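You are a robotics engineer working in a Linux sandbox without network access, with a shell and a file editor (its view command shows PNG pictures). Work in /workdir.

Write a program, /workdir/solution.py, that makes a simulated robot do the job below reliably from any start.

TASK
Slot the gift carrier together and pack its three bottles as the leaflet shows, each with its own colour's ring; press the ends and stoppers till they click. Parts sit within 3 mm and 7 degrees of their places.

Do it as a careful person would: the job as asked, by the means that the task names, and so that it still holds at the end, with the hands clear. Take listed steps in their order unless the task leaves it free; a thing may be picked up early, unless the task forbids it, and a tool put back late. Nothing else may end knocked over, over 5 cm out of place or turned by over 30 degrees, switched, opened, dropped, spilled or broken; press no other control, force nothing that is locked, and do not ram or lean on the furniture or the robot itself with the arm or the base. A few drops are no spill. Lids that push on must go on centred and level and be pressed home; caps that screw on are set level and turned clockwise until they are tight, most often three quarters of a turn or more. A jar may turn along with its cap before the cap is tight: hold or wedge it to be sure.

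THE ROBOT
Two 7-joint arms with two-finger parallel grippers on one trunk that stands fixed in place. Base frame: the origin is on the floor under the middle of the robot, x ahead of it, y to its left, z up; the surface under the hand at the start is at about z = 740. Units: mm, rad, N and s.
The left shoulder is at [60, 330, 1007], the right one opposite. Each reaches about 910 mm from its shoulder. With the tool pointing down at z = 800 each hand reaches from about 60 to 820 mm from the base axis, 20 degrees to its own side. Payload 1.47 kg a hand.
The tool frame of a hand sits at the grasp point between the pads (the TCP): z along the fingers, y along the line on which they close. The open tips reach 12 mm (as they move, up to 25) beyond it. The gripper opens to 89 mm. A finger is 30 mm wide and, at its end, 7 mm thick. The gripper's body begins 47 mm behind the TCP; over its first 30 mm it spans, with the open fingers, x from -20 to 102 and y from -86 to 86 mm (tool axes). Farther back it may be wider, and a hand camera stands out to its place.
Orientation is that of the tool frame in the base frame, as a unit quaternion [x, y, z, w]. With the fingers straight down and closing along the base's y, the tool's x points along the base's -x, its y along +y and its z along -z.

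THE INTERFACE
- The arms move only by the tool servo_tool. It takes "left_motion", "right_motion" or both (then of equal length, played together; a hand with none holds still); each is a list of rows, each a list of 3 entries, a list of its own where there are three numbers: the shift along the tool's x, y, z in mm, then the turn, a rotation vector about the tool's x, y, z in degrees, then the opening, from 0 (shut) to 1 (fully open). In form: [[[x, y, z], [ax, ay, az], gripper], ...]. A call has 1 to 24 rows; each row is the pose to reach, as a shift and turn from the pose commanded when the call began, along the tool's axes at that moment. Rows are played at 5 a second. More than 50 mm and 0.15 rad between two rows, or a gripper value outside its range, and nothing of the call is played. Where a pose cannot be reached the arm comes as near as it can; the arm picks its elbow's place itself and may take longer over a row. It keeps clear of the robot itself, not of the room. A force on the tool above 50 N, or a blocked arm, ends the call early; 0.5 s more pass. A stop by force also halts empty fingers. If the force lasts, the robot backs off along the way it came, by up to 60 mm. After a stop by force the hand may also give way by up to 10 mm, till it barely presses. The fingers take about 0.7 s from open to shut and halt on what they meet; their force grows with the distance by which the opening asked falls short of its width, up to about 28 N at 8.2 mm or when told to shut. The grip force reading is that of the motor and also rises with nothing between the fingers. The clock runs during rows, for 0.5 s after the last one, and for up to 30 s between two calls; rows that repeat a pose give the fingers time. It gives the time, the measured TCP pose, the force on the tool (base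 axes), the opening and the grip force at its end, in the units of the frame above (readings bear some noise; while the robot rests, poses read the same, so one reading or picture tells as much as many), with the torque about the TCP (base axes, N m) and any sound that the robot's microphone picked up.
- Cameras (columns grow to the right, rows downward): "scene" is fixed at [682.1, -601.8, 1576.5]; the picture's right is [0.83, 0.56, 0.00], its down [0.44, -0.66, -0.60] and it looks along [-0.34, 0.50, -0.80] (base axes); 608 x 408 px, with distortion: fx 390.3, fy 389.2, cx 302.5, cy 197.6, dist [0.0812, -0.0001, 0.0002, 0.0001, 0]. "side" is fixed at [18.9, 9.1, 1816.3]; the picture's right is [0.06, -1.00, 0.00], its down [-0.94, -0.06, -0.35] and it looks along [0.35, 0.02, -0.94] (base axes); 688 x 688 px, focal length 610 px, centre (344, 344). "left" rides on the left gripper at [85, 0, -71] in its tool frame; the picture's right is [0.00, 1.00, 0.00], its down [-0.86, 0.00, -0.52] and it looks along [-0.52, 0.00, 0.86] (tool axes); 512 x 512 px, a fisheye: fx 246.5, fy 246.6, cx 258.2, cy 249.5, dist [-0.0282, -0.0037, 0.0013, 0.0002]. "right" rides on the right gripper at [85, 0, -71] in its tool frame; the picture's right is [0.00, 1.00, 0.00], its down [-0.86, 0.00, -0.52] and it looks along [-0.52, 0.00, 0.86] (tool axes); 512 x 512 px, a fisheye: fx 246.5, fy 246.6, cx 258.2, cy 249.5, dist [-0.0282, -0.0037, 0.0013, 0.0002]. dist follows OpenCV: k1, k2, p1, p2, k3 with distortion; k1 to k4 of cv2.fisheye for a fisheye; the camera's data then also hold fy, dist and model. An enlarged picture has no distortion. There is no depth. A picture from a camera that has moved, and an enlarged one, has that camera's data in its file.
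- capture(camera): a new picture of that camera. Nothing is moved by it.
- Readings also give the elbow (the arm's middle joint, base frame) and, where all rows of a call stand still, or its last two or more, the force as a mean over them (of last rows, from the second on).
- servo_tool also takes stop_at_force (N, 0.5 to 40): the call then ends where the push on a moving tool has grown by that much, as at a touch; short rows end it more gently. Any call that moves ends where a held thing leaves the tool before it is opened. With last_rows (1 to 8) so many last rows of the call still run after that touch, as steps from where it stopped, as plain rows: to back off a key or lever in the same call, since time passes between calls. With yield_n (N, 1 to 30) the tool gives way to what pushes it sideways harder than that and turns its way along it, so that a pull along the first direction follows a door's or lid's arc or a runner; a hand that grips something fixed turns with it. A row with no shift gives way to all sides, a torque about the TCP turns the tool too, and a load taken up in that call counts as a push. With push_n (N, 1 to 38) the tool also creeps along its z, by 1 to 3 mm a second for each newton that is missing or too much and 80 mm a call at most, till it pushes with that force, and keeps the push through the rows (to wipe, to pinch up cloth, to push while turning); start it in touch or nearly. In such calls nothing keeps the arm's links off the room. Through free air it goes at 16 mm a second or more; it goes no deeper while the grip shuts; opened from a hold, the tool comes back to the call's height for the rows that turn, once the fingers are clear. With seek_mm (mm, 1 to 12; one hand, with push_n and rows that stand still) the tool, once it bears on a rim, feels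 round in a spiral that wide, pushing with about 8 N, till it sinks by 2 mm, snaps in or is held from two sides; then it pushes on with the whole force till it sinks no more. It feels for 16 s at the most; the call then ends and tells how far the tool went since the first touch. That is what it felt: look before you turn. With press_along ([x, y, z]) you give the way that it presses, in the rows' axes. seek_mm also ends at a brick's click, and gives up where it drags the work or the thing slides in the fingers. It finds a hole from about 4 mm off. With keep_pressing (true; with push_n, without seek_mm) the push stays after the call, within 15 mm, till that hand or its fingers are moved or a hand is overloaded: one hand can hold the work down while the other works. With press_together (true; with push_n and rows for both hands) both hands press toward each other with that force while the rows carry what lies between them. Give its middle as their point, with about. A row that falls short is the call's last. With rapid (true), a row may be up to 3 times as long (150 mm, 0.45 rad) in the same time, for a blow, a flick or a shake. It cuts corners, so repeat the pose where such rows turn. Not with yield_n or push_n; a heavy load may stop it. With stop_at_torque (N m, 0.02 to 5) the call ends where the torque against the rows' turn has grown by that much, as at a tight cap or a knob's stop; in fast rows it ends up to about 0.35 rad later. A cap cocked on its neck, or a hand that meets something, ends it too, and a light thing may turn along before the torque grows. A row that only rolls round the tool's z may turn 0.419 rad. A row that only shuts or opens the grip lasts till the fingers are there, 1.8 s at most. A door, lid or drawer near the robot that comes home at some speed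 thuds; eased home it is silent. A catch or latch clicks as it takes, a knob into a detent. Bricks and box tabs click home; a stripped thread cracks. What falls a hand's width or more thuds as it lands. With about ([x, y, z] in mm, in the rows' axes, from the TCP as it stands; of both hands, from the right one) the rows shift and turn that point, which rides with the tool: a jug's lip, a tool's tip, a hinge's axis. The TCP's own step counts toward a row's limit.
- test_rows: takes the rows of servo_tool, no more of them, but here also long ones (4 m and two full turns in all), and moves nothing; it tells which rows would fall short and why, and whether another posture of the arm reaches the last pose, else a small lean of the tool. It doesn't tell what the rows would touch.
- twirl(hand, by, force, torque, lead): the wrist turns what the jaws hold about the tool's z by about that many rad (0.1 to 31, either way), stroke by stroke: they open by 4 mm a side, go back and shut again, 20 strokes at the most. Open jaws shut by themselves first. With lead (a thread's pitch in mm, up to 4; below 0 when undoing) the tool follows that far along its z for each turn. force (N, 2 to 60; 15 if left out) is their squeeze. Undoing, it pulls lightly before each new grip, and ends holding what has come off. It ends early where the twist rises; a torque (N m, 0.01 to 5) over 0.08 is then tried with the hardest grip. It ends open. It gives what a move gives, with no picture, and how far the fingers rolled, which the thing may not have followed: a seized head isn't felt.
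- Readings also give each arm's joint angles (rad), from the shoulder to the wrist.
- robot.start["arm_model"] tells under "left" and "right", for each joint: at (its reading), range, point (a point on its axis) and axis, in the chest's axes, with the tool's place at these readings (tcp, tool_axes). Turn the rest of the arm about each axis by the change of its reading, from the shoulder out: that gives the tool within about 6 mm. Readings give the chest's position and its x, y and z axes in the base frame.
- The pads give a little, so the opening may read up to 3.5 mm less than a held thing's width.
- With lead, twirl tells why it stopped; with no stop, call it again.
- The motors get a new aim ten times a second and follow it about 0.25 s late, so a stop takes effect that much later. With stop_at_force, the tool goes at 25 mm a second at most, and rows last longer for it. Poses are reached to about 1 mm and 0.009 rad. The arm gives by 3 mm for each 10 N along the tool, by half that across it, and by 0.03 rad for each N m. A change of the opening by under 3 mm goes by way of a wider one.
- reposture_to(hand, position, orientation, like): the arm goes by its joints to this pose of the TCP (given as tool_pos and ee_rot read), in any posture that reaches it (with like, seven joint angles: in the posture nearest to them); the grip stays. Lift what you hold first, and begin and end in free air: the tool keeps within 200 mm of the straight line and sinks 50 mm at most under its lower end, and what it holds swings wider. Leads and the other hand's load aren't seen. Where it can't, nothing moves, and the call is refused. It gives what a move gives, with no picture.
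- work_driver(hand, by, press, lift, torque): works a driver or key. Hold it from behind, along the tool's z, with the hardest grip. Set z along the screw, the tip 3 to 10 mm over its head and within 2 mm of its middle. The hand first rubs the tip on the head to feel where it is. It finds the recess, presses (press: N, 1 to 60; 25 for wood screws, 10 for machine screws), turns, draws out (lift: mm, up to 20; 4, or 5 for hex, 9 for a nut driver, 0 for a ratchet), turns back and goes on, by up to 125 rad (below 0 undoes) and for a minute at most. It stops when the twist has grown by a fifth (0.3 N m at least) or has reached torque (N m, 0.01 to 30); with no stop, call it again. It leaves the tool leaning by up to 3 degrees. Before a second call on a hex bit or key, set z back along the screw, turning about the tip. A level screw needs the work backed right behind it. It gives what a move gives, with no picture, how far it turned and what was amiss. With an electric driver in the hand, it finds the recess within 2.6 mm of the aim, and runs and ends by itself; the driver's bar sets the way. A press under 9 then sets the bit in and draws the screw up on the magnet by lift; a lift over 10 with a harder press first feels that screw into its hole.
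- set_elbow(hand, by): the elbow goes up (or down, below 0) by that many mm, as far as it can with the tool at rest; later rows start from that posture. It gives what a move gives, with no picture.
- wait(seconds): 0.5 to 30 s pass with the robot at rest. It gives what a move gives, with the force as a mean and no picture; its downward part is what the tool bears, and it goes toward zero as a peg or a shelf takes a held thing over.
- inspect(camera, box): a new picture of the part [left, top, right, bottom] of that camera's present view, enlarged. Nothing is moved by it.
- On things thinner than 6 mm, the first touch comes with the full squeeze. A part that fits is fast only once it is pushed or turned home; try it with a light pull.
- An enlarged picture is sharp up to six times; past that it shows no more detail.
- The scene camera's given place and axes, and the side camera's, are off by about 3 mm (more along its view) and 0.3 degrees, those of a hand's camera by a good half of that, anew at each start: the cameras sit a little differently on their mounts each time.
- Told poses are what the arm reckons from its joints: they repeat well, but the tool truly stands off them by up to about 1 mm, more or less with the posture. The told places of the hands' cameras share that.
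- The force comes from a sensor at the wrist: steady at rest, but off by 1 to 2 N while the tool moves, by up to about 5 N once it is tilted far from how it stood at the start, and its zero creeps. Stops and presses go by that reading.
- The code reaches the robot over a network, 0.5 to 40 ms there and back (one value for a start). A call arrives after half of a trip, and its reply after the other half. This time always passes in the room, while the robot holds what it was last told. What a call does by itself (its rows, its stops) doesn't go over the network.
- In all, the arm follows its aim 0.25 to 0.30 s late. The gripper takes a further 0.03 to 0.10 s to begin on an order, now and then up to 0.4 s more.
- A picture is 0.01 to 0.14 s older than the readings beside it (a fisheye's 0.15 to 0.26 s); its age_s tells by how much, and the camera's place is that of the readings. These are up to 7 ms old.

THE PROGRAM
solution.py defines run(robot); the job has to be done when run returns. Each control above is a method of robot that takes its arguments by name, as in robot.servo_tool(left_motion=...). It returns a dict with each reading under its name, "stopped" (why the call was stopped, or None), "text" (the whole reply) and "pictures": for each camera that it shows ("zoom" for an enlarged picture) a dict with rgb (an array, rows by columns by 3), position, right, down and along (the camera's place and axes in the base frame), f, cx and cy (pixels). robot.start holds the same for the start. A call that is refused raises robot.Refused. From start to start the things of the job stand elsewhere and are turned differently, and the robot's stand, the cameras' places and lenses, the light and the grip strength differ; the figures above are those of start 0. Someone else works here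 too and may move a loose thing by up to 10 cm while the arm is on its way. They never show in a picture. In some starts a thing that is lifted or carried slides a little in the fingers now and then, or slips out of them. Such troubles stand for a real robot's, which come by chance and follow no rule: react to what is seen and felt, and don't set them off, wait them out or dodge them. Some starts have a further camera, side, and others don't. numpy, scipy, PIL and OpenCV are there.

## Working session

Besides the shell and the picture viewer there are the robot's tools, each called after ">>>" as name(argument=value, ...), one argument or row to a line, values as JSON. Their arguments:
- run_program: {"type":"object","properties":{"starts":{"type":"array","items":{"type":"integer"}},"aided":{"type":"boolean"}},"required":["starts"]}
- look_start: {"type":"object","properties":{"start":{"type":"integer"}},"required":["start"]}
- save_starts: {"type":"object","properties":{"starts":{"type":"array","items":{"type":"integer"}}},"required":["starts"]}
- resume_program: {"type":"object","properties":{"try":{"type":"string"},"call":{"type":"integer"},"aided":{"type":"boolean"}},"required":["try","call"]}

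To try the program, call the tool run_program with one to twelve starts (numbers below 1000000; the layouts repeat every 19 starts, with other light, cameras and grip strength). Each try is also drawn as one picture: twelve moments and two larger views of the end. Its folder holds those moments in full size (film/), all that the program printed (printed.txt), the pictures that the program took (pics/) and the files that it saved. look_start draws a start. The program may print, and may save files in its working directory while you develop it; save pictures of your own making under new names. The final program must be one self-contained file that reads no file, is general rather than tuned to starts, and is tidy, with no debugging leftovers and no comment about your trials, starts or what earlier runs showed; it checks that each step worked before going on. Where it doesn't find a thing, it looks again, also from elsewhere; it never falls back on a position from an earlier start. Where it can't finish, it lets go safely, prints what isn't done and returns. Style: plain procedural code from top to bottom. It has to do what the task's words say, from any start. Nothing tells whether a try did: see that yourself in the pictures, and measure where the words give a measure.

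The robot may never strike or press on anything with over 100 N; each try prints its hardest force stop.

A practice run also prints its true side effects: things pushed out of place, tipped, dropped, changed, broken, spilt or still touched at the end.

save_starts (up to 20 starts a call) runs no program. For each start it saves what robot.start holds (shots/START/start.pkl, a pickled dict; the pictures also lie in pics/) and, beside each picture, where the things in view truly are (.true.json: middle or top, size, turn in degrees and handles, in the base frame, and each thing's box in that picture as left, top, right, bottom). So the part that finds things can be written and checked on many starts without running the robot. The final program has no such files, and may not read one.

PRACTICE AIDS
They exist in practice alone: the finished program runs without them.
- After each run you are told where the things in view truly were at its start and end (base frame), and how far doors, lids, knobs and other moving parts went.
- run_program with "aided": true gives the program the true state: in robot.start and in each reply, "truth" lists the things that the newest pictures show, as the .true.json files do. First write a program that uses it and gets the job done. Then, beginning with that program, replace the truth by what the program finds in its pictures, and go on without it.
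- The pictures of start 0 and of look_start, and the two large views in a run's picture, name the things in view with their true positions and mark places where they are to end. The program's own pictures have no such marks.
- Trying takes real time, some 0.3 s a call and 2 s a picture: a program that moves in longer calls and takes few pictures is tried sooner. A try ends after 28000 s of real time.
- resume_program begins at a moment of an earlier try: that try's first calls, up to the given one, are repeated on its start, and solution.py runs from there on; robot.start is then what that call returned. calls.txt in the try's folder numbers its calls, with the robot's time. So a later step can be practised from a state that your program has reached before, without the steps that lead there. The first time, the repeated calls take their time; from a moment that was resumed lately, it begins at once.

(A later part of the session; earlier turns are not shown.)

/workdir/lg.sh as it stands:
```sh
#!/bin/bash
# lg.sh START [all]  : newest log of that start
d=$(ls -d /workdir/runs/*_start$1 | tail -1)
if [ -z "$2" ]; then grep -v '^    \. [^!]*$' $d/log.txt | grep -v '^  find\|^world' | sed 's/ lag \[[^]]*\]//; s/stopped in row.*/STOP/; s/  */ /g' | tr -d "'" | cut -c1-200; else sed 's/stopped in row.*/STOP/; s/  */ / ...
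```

```bash
cd /workdir && ./lg.sh 156 | tail -120; cat runs/042_start156/printed.txt
```

```text
 see v130 peg 1 met 0.89 share 0.69 (273.1,451.0,739.8) [-0. -0. 0.2 0. 0. 0. ] err [ 0.1 -0. -0.7]
 . 847 l n24 [413.1 338.5 963.8] F [-0.2 -0.8 -0.1] w 0.0 g 22.7 ! heard: thud STOP
 CARRIER [0.62 0.62 0.38 0.37 0.25 0.28 0.22] (438.0,65.6,740.1,89.0)
 see v135 peg 1 met 0.09 share 0.00 (271.1,450.5,742.8) [-2. 0.6 3. -0. -0. 0. ] err [-69.9 39.5 7.3] tilt 90
FOUND peg [(323.6,409.0,752.5,L90.0)err [-1. -0.3 0.5] tilt 90] truth [([341.0, 411.0, 752.0], 98.0, 90), ([439.0, 172.0, 943.0], -59.0, 0)]
 CARRIER [0.65 0.65 0.41 0.39 0.28 0.28 0.26] (437.5,65.1,740.3,89.0)
SNAG peg (323.6,409.0,752.5,L90.0)
FREEING peg (323.6,409.0,752.5,L90.0) True
PUSH peg (323.6,409.0,752.5,L90.0) [ 8.15 18.26 0. ] left [338.92 381.22 780.76] [ 0. 0. -1.]
 see v138 peg 1 met 0.91 share 0.75 (323.8,408.4,751.9,L90.5) [-0.6 -0.6 0.1 0.5 2.6 0. ] err [-0.9 -0.2 -0.3] tilt 90
 . 898 l n13 force=5 [337.9 381.5 782.3] F [0.3 0.7 0.1] w 0.0 g 19.8 ! stops so far: 1, the hardest at 50 N STOP
 . 902 l n14 [335.7 376.6 872.2] F [ 0.1 0.6 -0.2] w 0.0 g 20.1 ! stops so far: 1, the hardest at 50 N
 . 906 l n17 [ 430.4 155.1 1105.6] F [ 0.1 0.8 -0.3] w 88.7 g 0.1 ! stops so far: 1, the hardest at 50 N
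 . 909 l n11 [ 339.2 430.3 1129.9] F [ 0.2 0.9 -0.2] w 88.7 g 0.2 ! stops so far: 1, the hardest at 50 N
 . 912 r n15 [ 431.4 -24.7 1104.6] F [-0.8 0.2 0.3] w 88.7 g 0.1 ! stops so far: 1, the hardest at 50 N
 CARRIER [0.64 0.64 0.37 0.38 0.26 0.28 0.24] (437.8,64.9,739.9,89.0)
 . 919 r n15 [ 339.5 -450.4 1130.2] F [-0.2 0. 0.3] w 88.7 g 0.2 ! stops so far: 1, the hardest at 50 N
 . 921 l n8 [ 473.9 470.4 1105.6] F [ 0.5 0.7 -0.3] w 88.7 g 0.1 ! stops so far: 1, the hardest at 50 N
 . 924 l n7 [ 383.9 350.7 1105.5] F [ 0.3 0.8 -0.2] w 88.7 g 0.1 ! stops so far: 1, the hardest at 50 N
FOUND peg [(323.7,408.8,752.5,L90.0)err [-1. 0.1 0.5] tilt 90] truth [([341.0, 411.0, 752.0], 98.0, 90), ([439.0, 172.0, 943.0], -59.0, 0)]
SNAG peg (323.7,408.8,752.5,L90.0)
FREEING peg (323.7,408.8,752.5,L90.0) True
PUSH peg (323.7,408.8,752.5,L90.0) [ 7.48 18.55 0. ] left [339.97 381.64 780.76] [ 0. 0. -1.]
 . 931 l n13 [340.2 381.3 943.3] F [0.4 0.6 0.1] w 0.0 g 22.6 ! stops so far: 1, the hardest at 50 N
 . 933 l n5 [340. 381.2 870.8] F [0.6 0.7 0. ] w 0.0 g 22.5 ! stops so far: 1, the hardest at 50 N
 see v144 peg 1 met 0.93 share 0.72 (323.9,408.4,751.9,L90.4) [-0.5 -0.6 0.2 0.4 0.6 0. ] err [-0.8 -0.2 -0.2] tilt 90
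 . 937 l n13 force=5 [341.3 380.9 782.1] F [0.2 1.2 3.1] w 0.0 g 22.7 ! stops so far: 1, the hardest at 50 N
 . 938 l n8 force=7 [342.1 382.8 782.2] F [ 0. -0.4 3.6] w 0.0 g 22.8 ! stops so far: 1, the hardest at 50 N STOP
 . 942 l n14 [340.1 378.5 870.9] F [0.6 0.7 0.1] w 0.0 g 22.9 ! stops so far: 1, the hardest at 50 N
 . 946 l n17 [ 430.2 155.2 1104.5] F [0.4 0.6 0. ] w 88.7 g 0.1 ! stops so far: 1, the hardest at 50 N
 . 948 l n11 [ 339.6 430.5 1129.5] F [ 0.5 0.9 -0.2] w 88.7 g 0.0 ! stops so far: 1, the hardest at 50 N
 . 952 r n15 [ 431.8 -25. 1105.8] F [-0.6 -0.2 -0.1] w 88.7 g 0.1 ! stops so far: 1, the hardest at 50 N
 CARRIER [0.67 0.67 0.39 0.4 0.37 0.27 0.28] (437.4,65.4,740.1,89.0)
 . 959 r n15 [ 339.6 -450.3 1130.4] F [-0.4 -0.2 0.3] w 88.7 g 0.1 ! stops so far: 1, the hardest at 50 N
 . 961 l n8 [ 473.8 466.2 1104.5] F [0.6 0.5 0.1] w 88.7 g 0.0 ! stops so far: 1, the hardest at 50 N
 . 963 l n7 [ 383.5 346.3 1104.3] F [0.4 0.6 0.1] w 88.7 g 0.1 ! stops so far: 1, the hardest at 50 N
FOUND peg [(324.9,410.5,752.5,L90.0)err [ 0.2 -0.3 0.5] tilt 90] truth [([341.0, 413.0, 752.0], 98.0, 90), ([439.0, 172.0, 943.0], -59.0, 0)]
SNAG peg (324.9,410.5,752.5,L90.0)
FREEING peg (324.9,410.5,752.5,L90.0) True
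PUSH peg (324.9,410.5,752.5,L90.0) [ 7.69 18.46 0. ] left [340.83 383.16 780.76] [ 0. 0. -1.]
 . 971 l n13 [340.8 383.3 943. ] F [0.3 0.6 0. ] w 0.0 g 22.2 ! stops so far: 1, the hardest at 50 N
 . 972 l n5 [340.8 383.2 870.1] F [0.5 0.7 0.1] w 0.0 g 22.9 ! stops so far: 1, the hardest at 50 N
 see v150 peg 1 met 0.93 share 0.79 (324.9,410.1,752.0,L90.4) [-0.4 -0.5 -0. 0.4 1.1 0. ] err [ 0.2 -0.4 -0.1] tilt 90
 . 977 l n13 force=5 [341.5 383.2 782.2] F [0.5 0.9 0.3] w 0.0 g 22.8 ! stops so far: 1, the hardest at 50 N STOP
 . 980 l n14 [339.2 378.9 872.6] F [0.4 0.8 0.1] w 0.0 g 22.9 ! stops so far: 1, the hardest at 50 N
 . 984 l n17 [ 430.7 155.8 1105.9] F [0.3 0.3 0.3] w 88.7 g 0.1 ! stops so far: 1, the hardest at 50 N
 . 987 l n11 [ 339.6 430.9 1129.4] F [0.5 0.5 0.2] w 88.7 g 0.0 ! stops so far: 1, the hardest at 50 N
 . 991 r n15 [ 431. -24.2 1104.7] F [-0.6 -0.1 0.1] w 88.7 g 0.1 ! stops so far: 1, the hardest at 50 N
 CARRIER [0.66 0.66 0.39 0.41 0.38 0.28 0.29] (437.7,65.3,740.4,88.9)
 . 998 r n15 [ 339.6 -450.2 1130.3] F [-0.8 0.2 0.1] w 88.7 g 0.0 ! stops so far: 1, the hardest at 50 N
 . 1000 l n8 [ 473.9 473.2 1104.9] F [0.3 0.7 0.2] w 88.7 g 0.1 ! stops so far: 1, the hardest at 50 N
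 . 1002 l n7 [ 383.7 352.3 1104.9] F [0.3 0.9 0.2] w 88.7 g 0.0 ! stops so far: 1, the hardest at 50 N
FOUND peg [(323.9,409.9,752.5,L90.0)err [-0.8 -1.1 0.5] tilt 90] truth [([341.0, 413.0, 752.0], 98.0, 90), ([439.0, 172.0, 943.0], -59.0, 0)]
SNAG peg (323.9,409.9,752.5,L90.0)
FREEING peg (323.9,409.9,752.5,L90.0) True
PUSH peg (323.9,409.9,752.5,L90.0) [ 7.9 18.37 0. ] left [339.52 382.38 780.76] [ 0. 0. -1.]
 . 1010 l n13 [339.6 382.3 943.9] F [0.5 0.6 0.2] w 0.0 g 22.8 ! stops so far: 1, the hardest at 50 N
 . 1012 l n5 [339. 382.4 870.6] F [0.5 0.8 0. ] w 0.0 g 22.4 ! stops so far: 1, the hardest at 50 N
 see v156 peg 1 met 0.93 share 0.83 (324.6,409.8,751.6,L90.5) [-0.3 -0.9 0.7 0.5 1.7 0. ] err [-0.1 -0.8 -0.6] tilt 90
 . 1016 l n13 force=5 [339.9 382.7 782.2] F [0.7 0.5 0.3] w 0.0 g 22.6 ! stops so far: 2, the hardest at 50 N STOP
 . 1020 l n14 [338.7 378.2 872.1] F [0.2 0.7 0. ] w 0.0 g 22.5 ! stops so far: 2, the hardest at 50 N
 . 1024 l n17 [ 432.4 155.5 1105.9] F [0.3 0.7 0. ] w 88.7 g 0.0 ! stops so far: 2, the hardest at 50 N
 . 1026 l n11 [ 340.2 430.4 1130.6] F [0.4 0.8 0. ] w 88.7 g 0.1 ! stops so far: 2, the hardest at 50 N
 . 1030 r n15 [ 430.7 -24.6 1104.6] F [-0.2 0.4 -0.2] w 88.7 g 0.2 ! stops so far: 2, the hardest at 50 N
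 CARRIER [0.67 0.67 0.41 0.4 0.37 0.38 0.27] (437.5,65.1,740.4,89.0)
 . 1037 r n15 [ 339.8 -449.9 1130.6] F [-0.7 -0.1 -0.2] w 88.7 g 0.1 ! stops so far: 2, the hardest at 50 N
 . 1039 l n8 [ 474.2 472.2 1104.7] F [0.6 0.6 0. ] w 88.7 g 0.1 ! stops so far: 2, the hardest at 50 N
 . 1042 l n7 [ 383.8 352.4 1105.7] F [ 0.7 0.6 -0.2] w 88.7 g 0.0 ! stops so far: 2, the hardest at 50 N
FOUND peg [(323.0,408.9,753.0,L90.9)err [-1.7 -1.1 0.7] tilt 90] truth [([341.0, 413.0, 752.0], 98.0, 90), ([439.0, 172.0, 943.0], -59.0, 0)]
SNAG peg (323.0,408.9,753.0,L90.9)
FREEING peg (323.0,408.9,753.0,L90.9) True
PUSH peg (323.0,408.9,753.0,L90.9) [ 6.72 18.84 0. ] left [340.41 382.42 779.46] [ 0. 0. -1.]
 . 1050 l n14 [341. 381.8 943.9] F [0.6 0.4 0. ] w 0.0 g 22.5 ! stops so far: 2, the hardest at 50 N
 . 1052 l n5 [340.2 381.9 869. ] F [0.5 0.7 0.2] w 0.0 g 23.2 ! stops so far: 2, the hardest at 50 N
 see v162 peg 1 met 0.94 share 0.82 (324.9,409.7,751.8,L91.2) [ 0.4 -1.1 2. 0.3 -1.9 0. ] err [ 0.2 -0.9 -0.5] tilt 90
 . 1056 l n13 force=5 [342.8 382.3 782.2] F [0.4 0.8 0.7] w 0.0 g 22.6 ! stops so far: 2, the hardest at 50 N STOP
 . 1060 l n14 [341.2 377.5 872.3] F [0.5 0.8 0. ] w 0.0 g 22.9 ! stops so far: 2, the hardest at 50 N
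 . 1064 l n18 [ 431.3 155.4 1105.4] F [0.3 0.9 0. ] w 88.7 g 0.0 ! stops so far: 2, the hardest at 50 N
 . 1067 l n11 [ 340.6 430.3 1130.2] F [ 0.9 0.5 -0.1] w 88.7 g 0.1 ! stops so far: 2, the hardest at 50 N
 . 1070 r n15 [ 430.7 -24.3 1105.7] F [-0.5 -0.2 -0.1] w 88.7 g 0.1 ! stops so far: 2, the hardest at 50 N
 CARRIER [0.64 0.63 0.39 0.39 0.37 0.27 0.28] (437.9,65.1,740.5,89.0)
 . 1078 r n15 [ 340. -449.5 1130.4] F [-0.2 0.5 0.5] w 88.7 g 0.2 ! stops so far: 2, the hardest at 50 N
 . 1080 l n8 [ 474.1 472.2 1105.3] F [ 0.6 0.8 -0.1] w 88.7 g 0.0 ! stops so far: 2, the hardest at 50 N
 . 1082 l n7 [ 383.8 351.8 1105.2] F [ 0.9 0.7 -0.2] w 88.7 g 0.1 ! stops so far: 2, the hardest at 50 N
FOUND peg [(324.5,410.9,752.5,L90.0)err [-0.1 -0.2 0.5] tilt 90] truth [([341.0, 413.0, 752.0], 98.0, 90), ([439.0, 172.0, 943.0], -59.0, 0)]
SNAG peg (324.5,410.9,752.5,L90.0)
FREEING peg (324.5,410.9,752.5,L90.0) True
PUSH peg (324.5,410.9,752.5,L90.0) [ 7.95 18.35 0. ] left [340.12 383.26 780.76] [ 0. 0. -1.]
 . 1090 l n13 [340.2 383. 944.3] F [ 0.5 0.8 -0.2] w 0.0 g 22.4 ! stops so far: 2, the hardest at 50 N
 . 1092 l n5 [340.5 383.2 870.6] F [ 0.6 1. -0.2] w 0.0 g 22.6 ! stops so far: 2, the hardest at 50 N
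 see v168 peg 1 met 0.93 share 0.78 (325.0,409.8,752.3,L90.6) [-1.1 -0.2 0.3 0.6 1.8 0. ] err [ 0.3 -0.8 0.1] tilt 90
 . 1097 l n13 force=5 [340.4 382.2 782.4] F [0.3 0.9 1.1] w 0.0 g 22.8 ! stops so far: 2, the hardest at 50 N STOP
 . 1100 l n14 [338.3 377.6 872.3] F [ 0.6 0.7 -0.1] w 0.0 g 22.1 ! stops so far: 2, the hardest at 50 N
 . 1104 l n17 [ 432.1 155.2 1104.9] F [ 0.7 0.9 -0.1] w 88.7 g 0.1 ! stops so far: 2, the hardest at 50 N
 elbow left 17 [-70.1, 340.0, 1274.2]
 . 1108 l n11 [ 339.8 430.2 1130.2] F [ 0.3 0.7 -0.1] w 88.7 g 0.2 ! stops so far: 2, the hardest at 50 N
 . 1112 r n15 [ 431. -23.8 1106.2] F [-0.6 0. -0.1] w 88.7 g 0.1 ! stops so far: 2, the hardest at 50 N
 CARRIER [0.68 0.68 0.4 0.39 0.27 0.28 0.25] (437.4,65.3,740.0,89.1)
 . 1119 r n15 [ 339.9 -449.9 1130.1] F [-0.3 0.3 -0.2] w 88.7 g 0.1 ! stops so far: 2, the hardest at 50 N
 . 1121 l n8 [ 474.3 472.3 1105.4] F [0.6 0.7 0.2] w 88.7 g 0.0 ! stops so far: 2, the hardest at 50 N
 . 1124 l n7 [ 384.3 352.4 1104.7] F [ 0.4 0.9 -0.3] w 88.7 g 0.2 ! stops so far: 2, the hardest at 50 N
FOUND peg [(323.9,410.3,752.5,L90.0)err [-0.7 -0.9 0.5] tilt 90] truth [([341.0, 413.0, 752.0], 98.0, 90), ([439.0, 172.0, 943.0], -59.0, 0)]
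SNAG peg (323.9,410.3,752.5,L90.0)
FREEING peg (323.9,410.3,752.5,L90.0) True
PUSH peg (323.9,410.3,752.5,L90.0) [ 8.06 18.3 0. ] left [339.3 382.57 780.76] [ 0. 0. -1.]
 . 1131 l n13 [340.3 382.8 943.9] F [0.7 0.6 0.2] w 0.0 g 18.8 ! stops so far: 2, the hardest at 50 N
 . 1133 l n5 [339.3 383.3 870.5] F [0.7 0.7 0. ] w 0.0 g 19.7 ! stops so far: 2, the hardest at 50 N
 see v174 peg 1 met 0.93 share 0.80 (324.8,409.7,751.8,L90.5) [-0.6 -0.7 0.9 0.5 2.2 0. ] err [ 0.1 -0.8 -0.4] tilt 90
 . 1138 l n13 force=5 [340.2 382.4 782.4] F [ 0.7 0.9 -0.1] w 0.0 g 19.4 ! stops so far: 2, the hardest at 50 N STOP
 . 1141 l n14 [338.2 378. 872.4] F [ 0.7 0.6 -0.1] w 0.0 g 19.8 ! stops so far: 2, the hardest at 50 N
 . 1145 l n17 [ 432.2 155.3 1105.2] F [0.7 0.5 0. ] w 88.7 g 0.2 ! stops so far: 2, the hardest at 50 N
 . 1148 l n11 [ 340.4 430.8 1130.5] F [0.7 0.4 0.1] w 88.7 g 0.1 ! stops so far: 2, the hardest at 50 N
 . 1152 r n15 [ 430.1 -24.2 1106.1] F [-0.5 0.3 -0.2] w 88.7 g 0.1 ! stops so far: 2, the hardest at 50 N
 CARRIER [0.59 0.59 0.37 0.35 0.27 0.24 0.24] (437.6,65.1,740.1,89.1)
 . 1158 r n15 [ 340.4 -449.3 1130.5] F [-0.4 0.3 0.3] w 88.7 g 0.1 ! stops so far: 2, the hardest at 50 N
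 . 1160 l n8 [ 474.1 472.7 1104.9] F [ 0.5 0.9 -0.1] w 88.7 g 0.1 ! stops so far: 2, the hardest at 50 N
 . 1163 l n7 [ 384.3 352.4 1104.8] F [0.5 1. 0. ] w 88.7 g 0.1 ! stops so far: 2, the hardest at 50 N
FOUND peg [(323.2,409.2,752.7,L90.4)err [-1.5 -1.2 0.6] tilt 90] truth [([341.0, 413.0, 752.0], 98.0, 90), ([439.0, 172.0, 943.0], -59.0, 0)]
 . 1166 l n8 [ 340. 430.1 1130.2] F [0.6 0.9 0.3] w 88.7 g 0.1 ! stops so far: 2, the hardest at 50 N
END 1418.944745540619
Not done: peg
```

```bash
cd /workdir && ./lg.sh 156 | head -150 | tail -60; ls runs/042_start156/pics | tail -30; cat dev/ov.py | head -40
```

```text
 held v69 bottle [0.99 0.93 0.84 0.74 0.9 ] [ 0.1 0.1 -0.2 -0.1 0.2 -0. ] err [ 0.5 -0.5 -1. ]
 feel [0. 0.] [-0.12 0.54 9.37]
 . 448 l n18 force=8.0 [438.7 119.5 909.6] F [-0.6 0.9 0.4] w 25.3 g 27.8 ! STOP
 home? -1.3 False
 CHECK True
 see v70 floor 8 met 0.92 share 1.00 (438.5,64.5,740.4,89.6) [-0.2 -0.2 0.3 0. 0. 0.2] err [ 0.5 -0.5 0.4]
 see v70 bottle 1 met 0.99 share 0.78 (438.7,126.8,755.8) [-0.2 0.3 -0.6 -0.1 -0.1 0. ] err [ 0.6 -0.3 -0.2]
STEP blue bottle [-62.4 0. ] right tilt 0 at [ 0. 0. 131.] turn 15 open 42.0 drop 0.0 cost 6.1 718
 elbow left 23 [-63.9, 347.9, 1276.9]
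 see v71 bottle 1 met 0.85 share 0.94 (411.4,-210.1,745.0) [-0.1 -1.1 -2.1 -0. 0.1 0. ] err [-0.6 -0.1 -1. ]
 see v72 bottle 1 met 0.90 share 0.96 (411.2,-210.0,744.5) [-0.2 0.1 -0.4 -0. 0. 0. ] err [-0.7 0. -1.5]
 see v74 floor 8 met 0.89 share 1.00 (437.6,65.0,740.3,89.3) [ 0.5 0.9 0.1 -0. -0. -0.3] err [-0.4 0. 0.3]
 see v75 floor 8 met 0.89 share 1.00 (438.2,65.6,740.2,89.2) [ 0.5 -0.5 0.1 0. 0. -0.1] err [0.2 0.6 0.2]
 held v75 bottle [0.95 0.88 0.9 0.64 0.87] [ 0. -0.1 -0.4 -0. -0.2 0. ] err [ 0.1 -0.4 -0.6]
 feel [0. 0.] [-0.68 0.01 9.35]
 . 486 r n18 force=8.0 [437.4 4.6 910.3] F [-0.5 -0.3 0.2] w 26.0 g 28.0 ! STOP
 home? -1.1 False
 CHECK True
 see v76 floor 9 met 0.88 share 1.00 (438.2,65.5,739.9,89.1) [-0. 0. -0.3 -0. 0. -0.1] err [ 0.2 0.5 -0.1]
 see v76 bottle 1 met 0.91 share 0.91 (437.1,3.5,755.3) [ 0.3 0.1 -0.6 -0. 0.1 -0. ] err [ 0. -0.3 -0.7]
STEP yellow bottle [0. 0.] right tilt 0 at [ 0. 0. 131.] turn 15 open 42.0 drop 0.0 cost 4.3 760
 see v77 bottle 1 met 0.86 share 0.93 (513.0,-220.8,745.6) [ 0.8 -0.4 -1.5 -0. -0. 0. ] err [-0. 0.3 -0.4]
 see v78 bottle 1 met 0.89 share 0.93 (512.6,-221.1,745.0) [-0.4 -0.3 -0.6 -0. -0. -0. ] err [-0.4 0.1 -1. ]
 see v80 floor 9 met 0.93 share 1.00 (438.2,64.8,740.2,89.2) [-0.7 -0.1 0.2 -0. 0. 0.1] err [ 0.2 -0.2 0.2]
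 see v81 floor 9 met 0.91 share 1.00 (438.2,65.3,740.2,89.2) [ 0.5 -0. 0.1 0. 0. 0. ] err [0.2 0.3 0.2]
 held v81 bottle [0.94 0.88 0.9 0.66 0.88] [ 0.1 -0.1 -0.2 0.1 -0.3 0. ] err [-0.3 -0.4 -1.3]
 feel [0. 0.] [0.12 0.48 9.03]
 . 519 r n18 force=8.0 [438. 66.7 910.5] F [-0.5 -0.1 0.3] w 25.3 g 27.7 ! STOP
 home? -1.0 False
 CHECK True
 see v82 floor 10 met 0.88 share 1.00 (437.8,65.3,739.8,89.3) [-0.1 0.4 -0.3 0. 0. 0.1] err [-0.2 0.3 -0.2]
 see v82 bottle 1 met 0.92 share 0.73 (438.0,66.1,755.3) [ 0.8 0. -0.5 -0. 0.1 -0. ] err [ 0. -0.7 -0.7]
STEP red ring [62.4 0. ] left tilt 0 at [0. 0. 2.] turn 315 open 62.0 drop 5.0 cost 8.6 801
 see v83 ring 1 met 0.97 share 1.00 (302.4,-3.1,740.4) [-0. -0.7 0.4 0. 0. 0. ] err [-0.6 -1.1 0.4]
 see v84 ring 1 met 0.91 share 1.00 (302.5,-3.0,740.4) [0.1 0.1 0.1 0. 0. 0. ] err [-0.5 -1. 0.4]
 see v86 floor 10 met 0.84 share 0.99 (438.3,65.2,740.0,89.5) [-0.1 -0.5 0.1 -0. 0. 0.3] err [0.3 0.2 0. ]
 see v87 floor 10 met 0.83 share 0.99 (437.9,65.5,740.2,89.5) [ 0.3 0.3 0.2 -0. -0.1 -0.1] err [-0.1 0.5 0.2]
 see v87 bottle 1 met 0.92 share 1.00 (438.2,127.4,756.1,L0.4) [-0.5 0.3 -0.1 -0.2 -0.3 0. ] err [-0. -0. 0.1]
 held v87 ring [0.87 0.83 0.83 0.46 0.75] [ 0.1 0.3 -0.3 -0. -0.3 -0. ] err [-0.1 -0.6 1. ]
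 feel [0. 0.] [0.04 0.1 8.13]
 home? 4.9 False
 CHECK True
 see v88 floor 11 met 0.91 share 1.00 (438.3,65.5,740.1,89.5) [ 0. -0.4 -0. 0. -0. 0.1] err [0.3 0.5 0.1]
 see v88 ring 1 met 0.96 share 1.00 (439.0,126.4,863.8,L0.4) [ 0.5 0.7 -0.1 -0. 0. -0. ] err [-0. -0.6 -0.2] tilt 1
STEP yellow ring [0. 0.] right tilt 0 at [0. 0. 2.] turn 0 open 62.0 drop 5.0 cost 5.6 838
 see v89 ring 1 met 0.82 share 1.00 (340.6,-434.2,741.3) [ 1.5 -1.2 -0.1 0. 0. 0. ] err [ 0.6 -0.2 1.3]
 see v90 ring 1 met 0.81 share 1.00 (340.6,-434.1,740.7) [-0. 0.1 -0.5 0. 0. -0. ] err [ 0.6 -0.1 0.7]
 see v92 floor 11 met 0.83 share 1.00 (438.2,65.7,739.9,89.2) [ 0.2 0.1 -0.1 0.1 0. -0.4] err [ 0.2 0.7 -0.1]
 see v93 floor 11 met 0.84 share 1.00 (438.3,66.0,739.8,89.3) [ 0.3 -0. -0.1 0. 0. 0.2] err [ 0.3 1. -0.2]
 see v93 bottle 1 met 0.89 share 1.00 (438.4,66.1,755.8) [ 0.1 -0.1 -0.1 -0.1 0.2 -0. ] err [ 0.5 -0.6 -0.2]
 held v93 ring [0.87 0.79 0.81 0.54 0.77] [-0.1 -0.1 0. 0. -0.1 -0. ] err [-0.1 0. 0.7]
 feel [0. 0.] [ 0.1 -0.25 7.29]
 home? 4.9 False
 CHECK True
 see v94 floor 12 met 0.88 share 1.00 (438.2,65.8,739.7,89.2) [-0.3 0.1 -0.2 0. 0. -0.1] err [ 0.2 0.8 -0.3]
 see v94 ring 1 met 0.89 share 1.00 (438.2,66.8,863.9) [-0.6 0. 0.2 0. 0. -0. ] err [ 0.2 -0.1 -0.1] tilt 1
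STEP blue ring [-62.4 0. ] left tilt 14 at [7. 0. 5.] turn 285 open 62.0 drop 5.0 cost 8.5 869
 see v95 ring 1 met 0.93 share 1.00 (581.4,-44.6,740.6) [ 0.4 0.4 0.6 0. 0. -0. ] err [0.4 0.4 0.6]
 see v96 ring 1 met 0.89 share 1.00 (581.1,-44.9,740.4) [-0.3 -0.2 -0.2 0. 0. -0. ] err [0.1 0.1 0.4]
 see v98 floor 12 met 0.86 share 0.94 (438.4,65.3,740.3,89.3) [-0.5 -0.2 0.4 -0.1 -0. 0.1] err [0.4 0.3 0.3]
616_zoom.json
616_zoom.png
620_zoom.json
620_zoom.png
622_zoom.json
622_zoom.png
625_zoom.json
625_zoom.png
628_zoom.json
628_zoom.png
631_zoom.json
631_zoom.png
634_zoom.json
634_zoom.png
637_zoom.json
637_zoom.png
639_zoom.json
639_zoom.png
642_zoom.json
642_zoom.png
646_zoom.json
646_zoom.png
648_zoom.json
648_zoom.png
651_zoom.json
651_zoom.png
654_zoom.json
654_zoom.png
656_zoom.json
656_zoom.png
"""ov.py RUN n n n ... : overlays of logged views"""
import sys; sys.path.insert(0,'/workdir/dev')
from dv import *
ims=[]
for n in sys.argv[2:]:
    plain=n.endswith('p'); v=runview(sys.argv[1],int(n.rstrip('p'))); T=[t for t in v.get('things',[]) if t['kind'] in GRIPS or t['kind']=='floor'] if not plain else []
    o=cv2.resize(overlay(v,T,v.get('things',[])),(640,640),interpolation=cv2.INTER_AREA); cv2.putText(o,n,(5,25),0,.8,(255,255,255),2); ims.append(o)
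while len(ims)%3 and len(ims)>3: ims.append(ims[0]*0)
cv2.imwrite('v/a.png',np.vstack([np.hstack(ims[i:i+3]) for i in range(0,len(ims),3)])[:,:,::-1])
```

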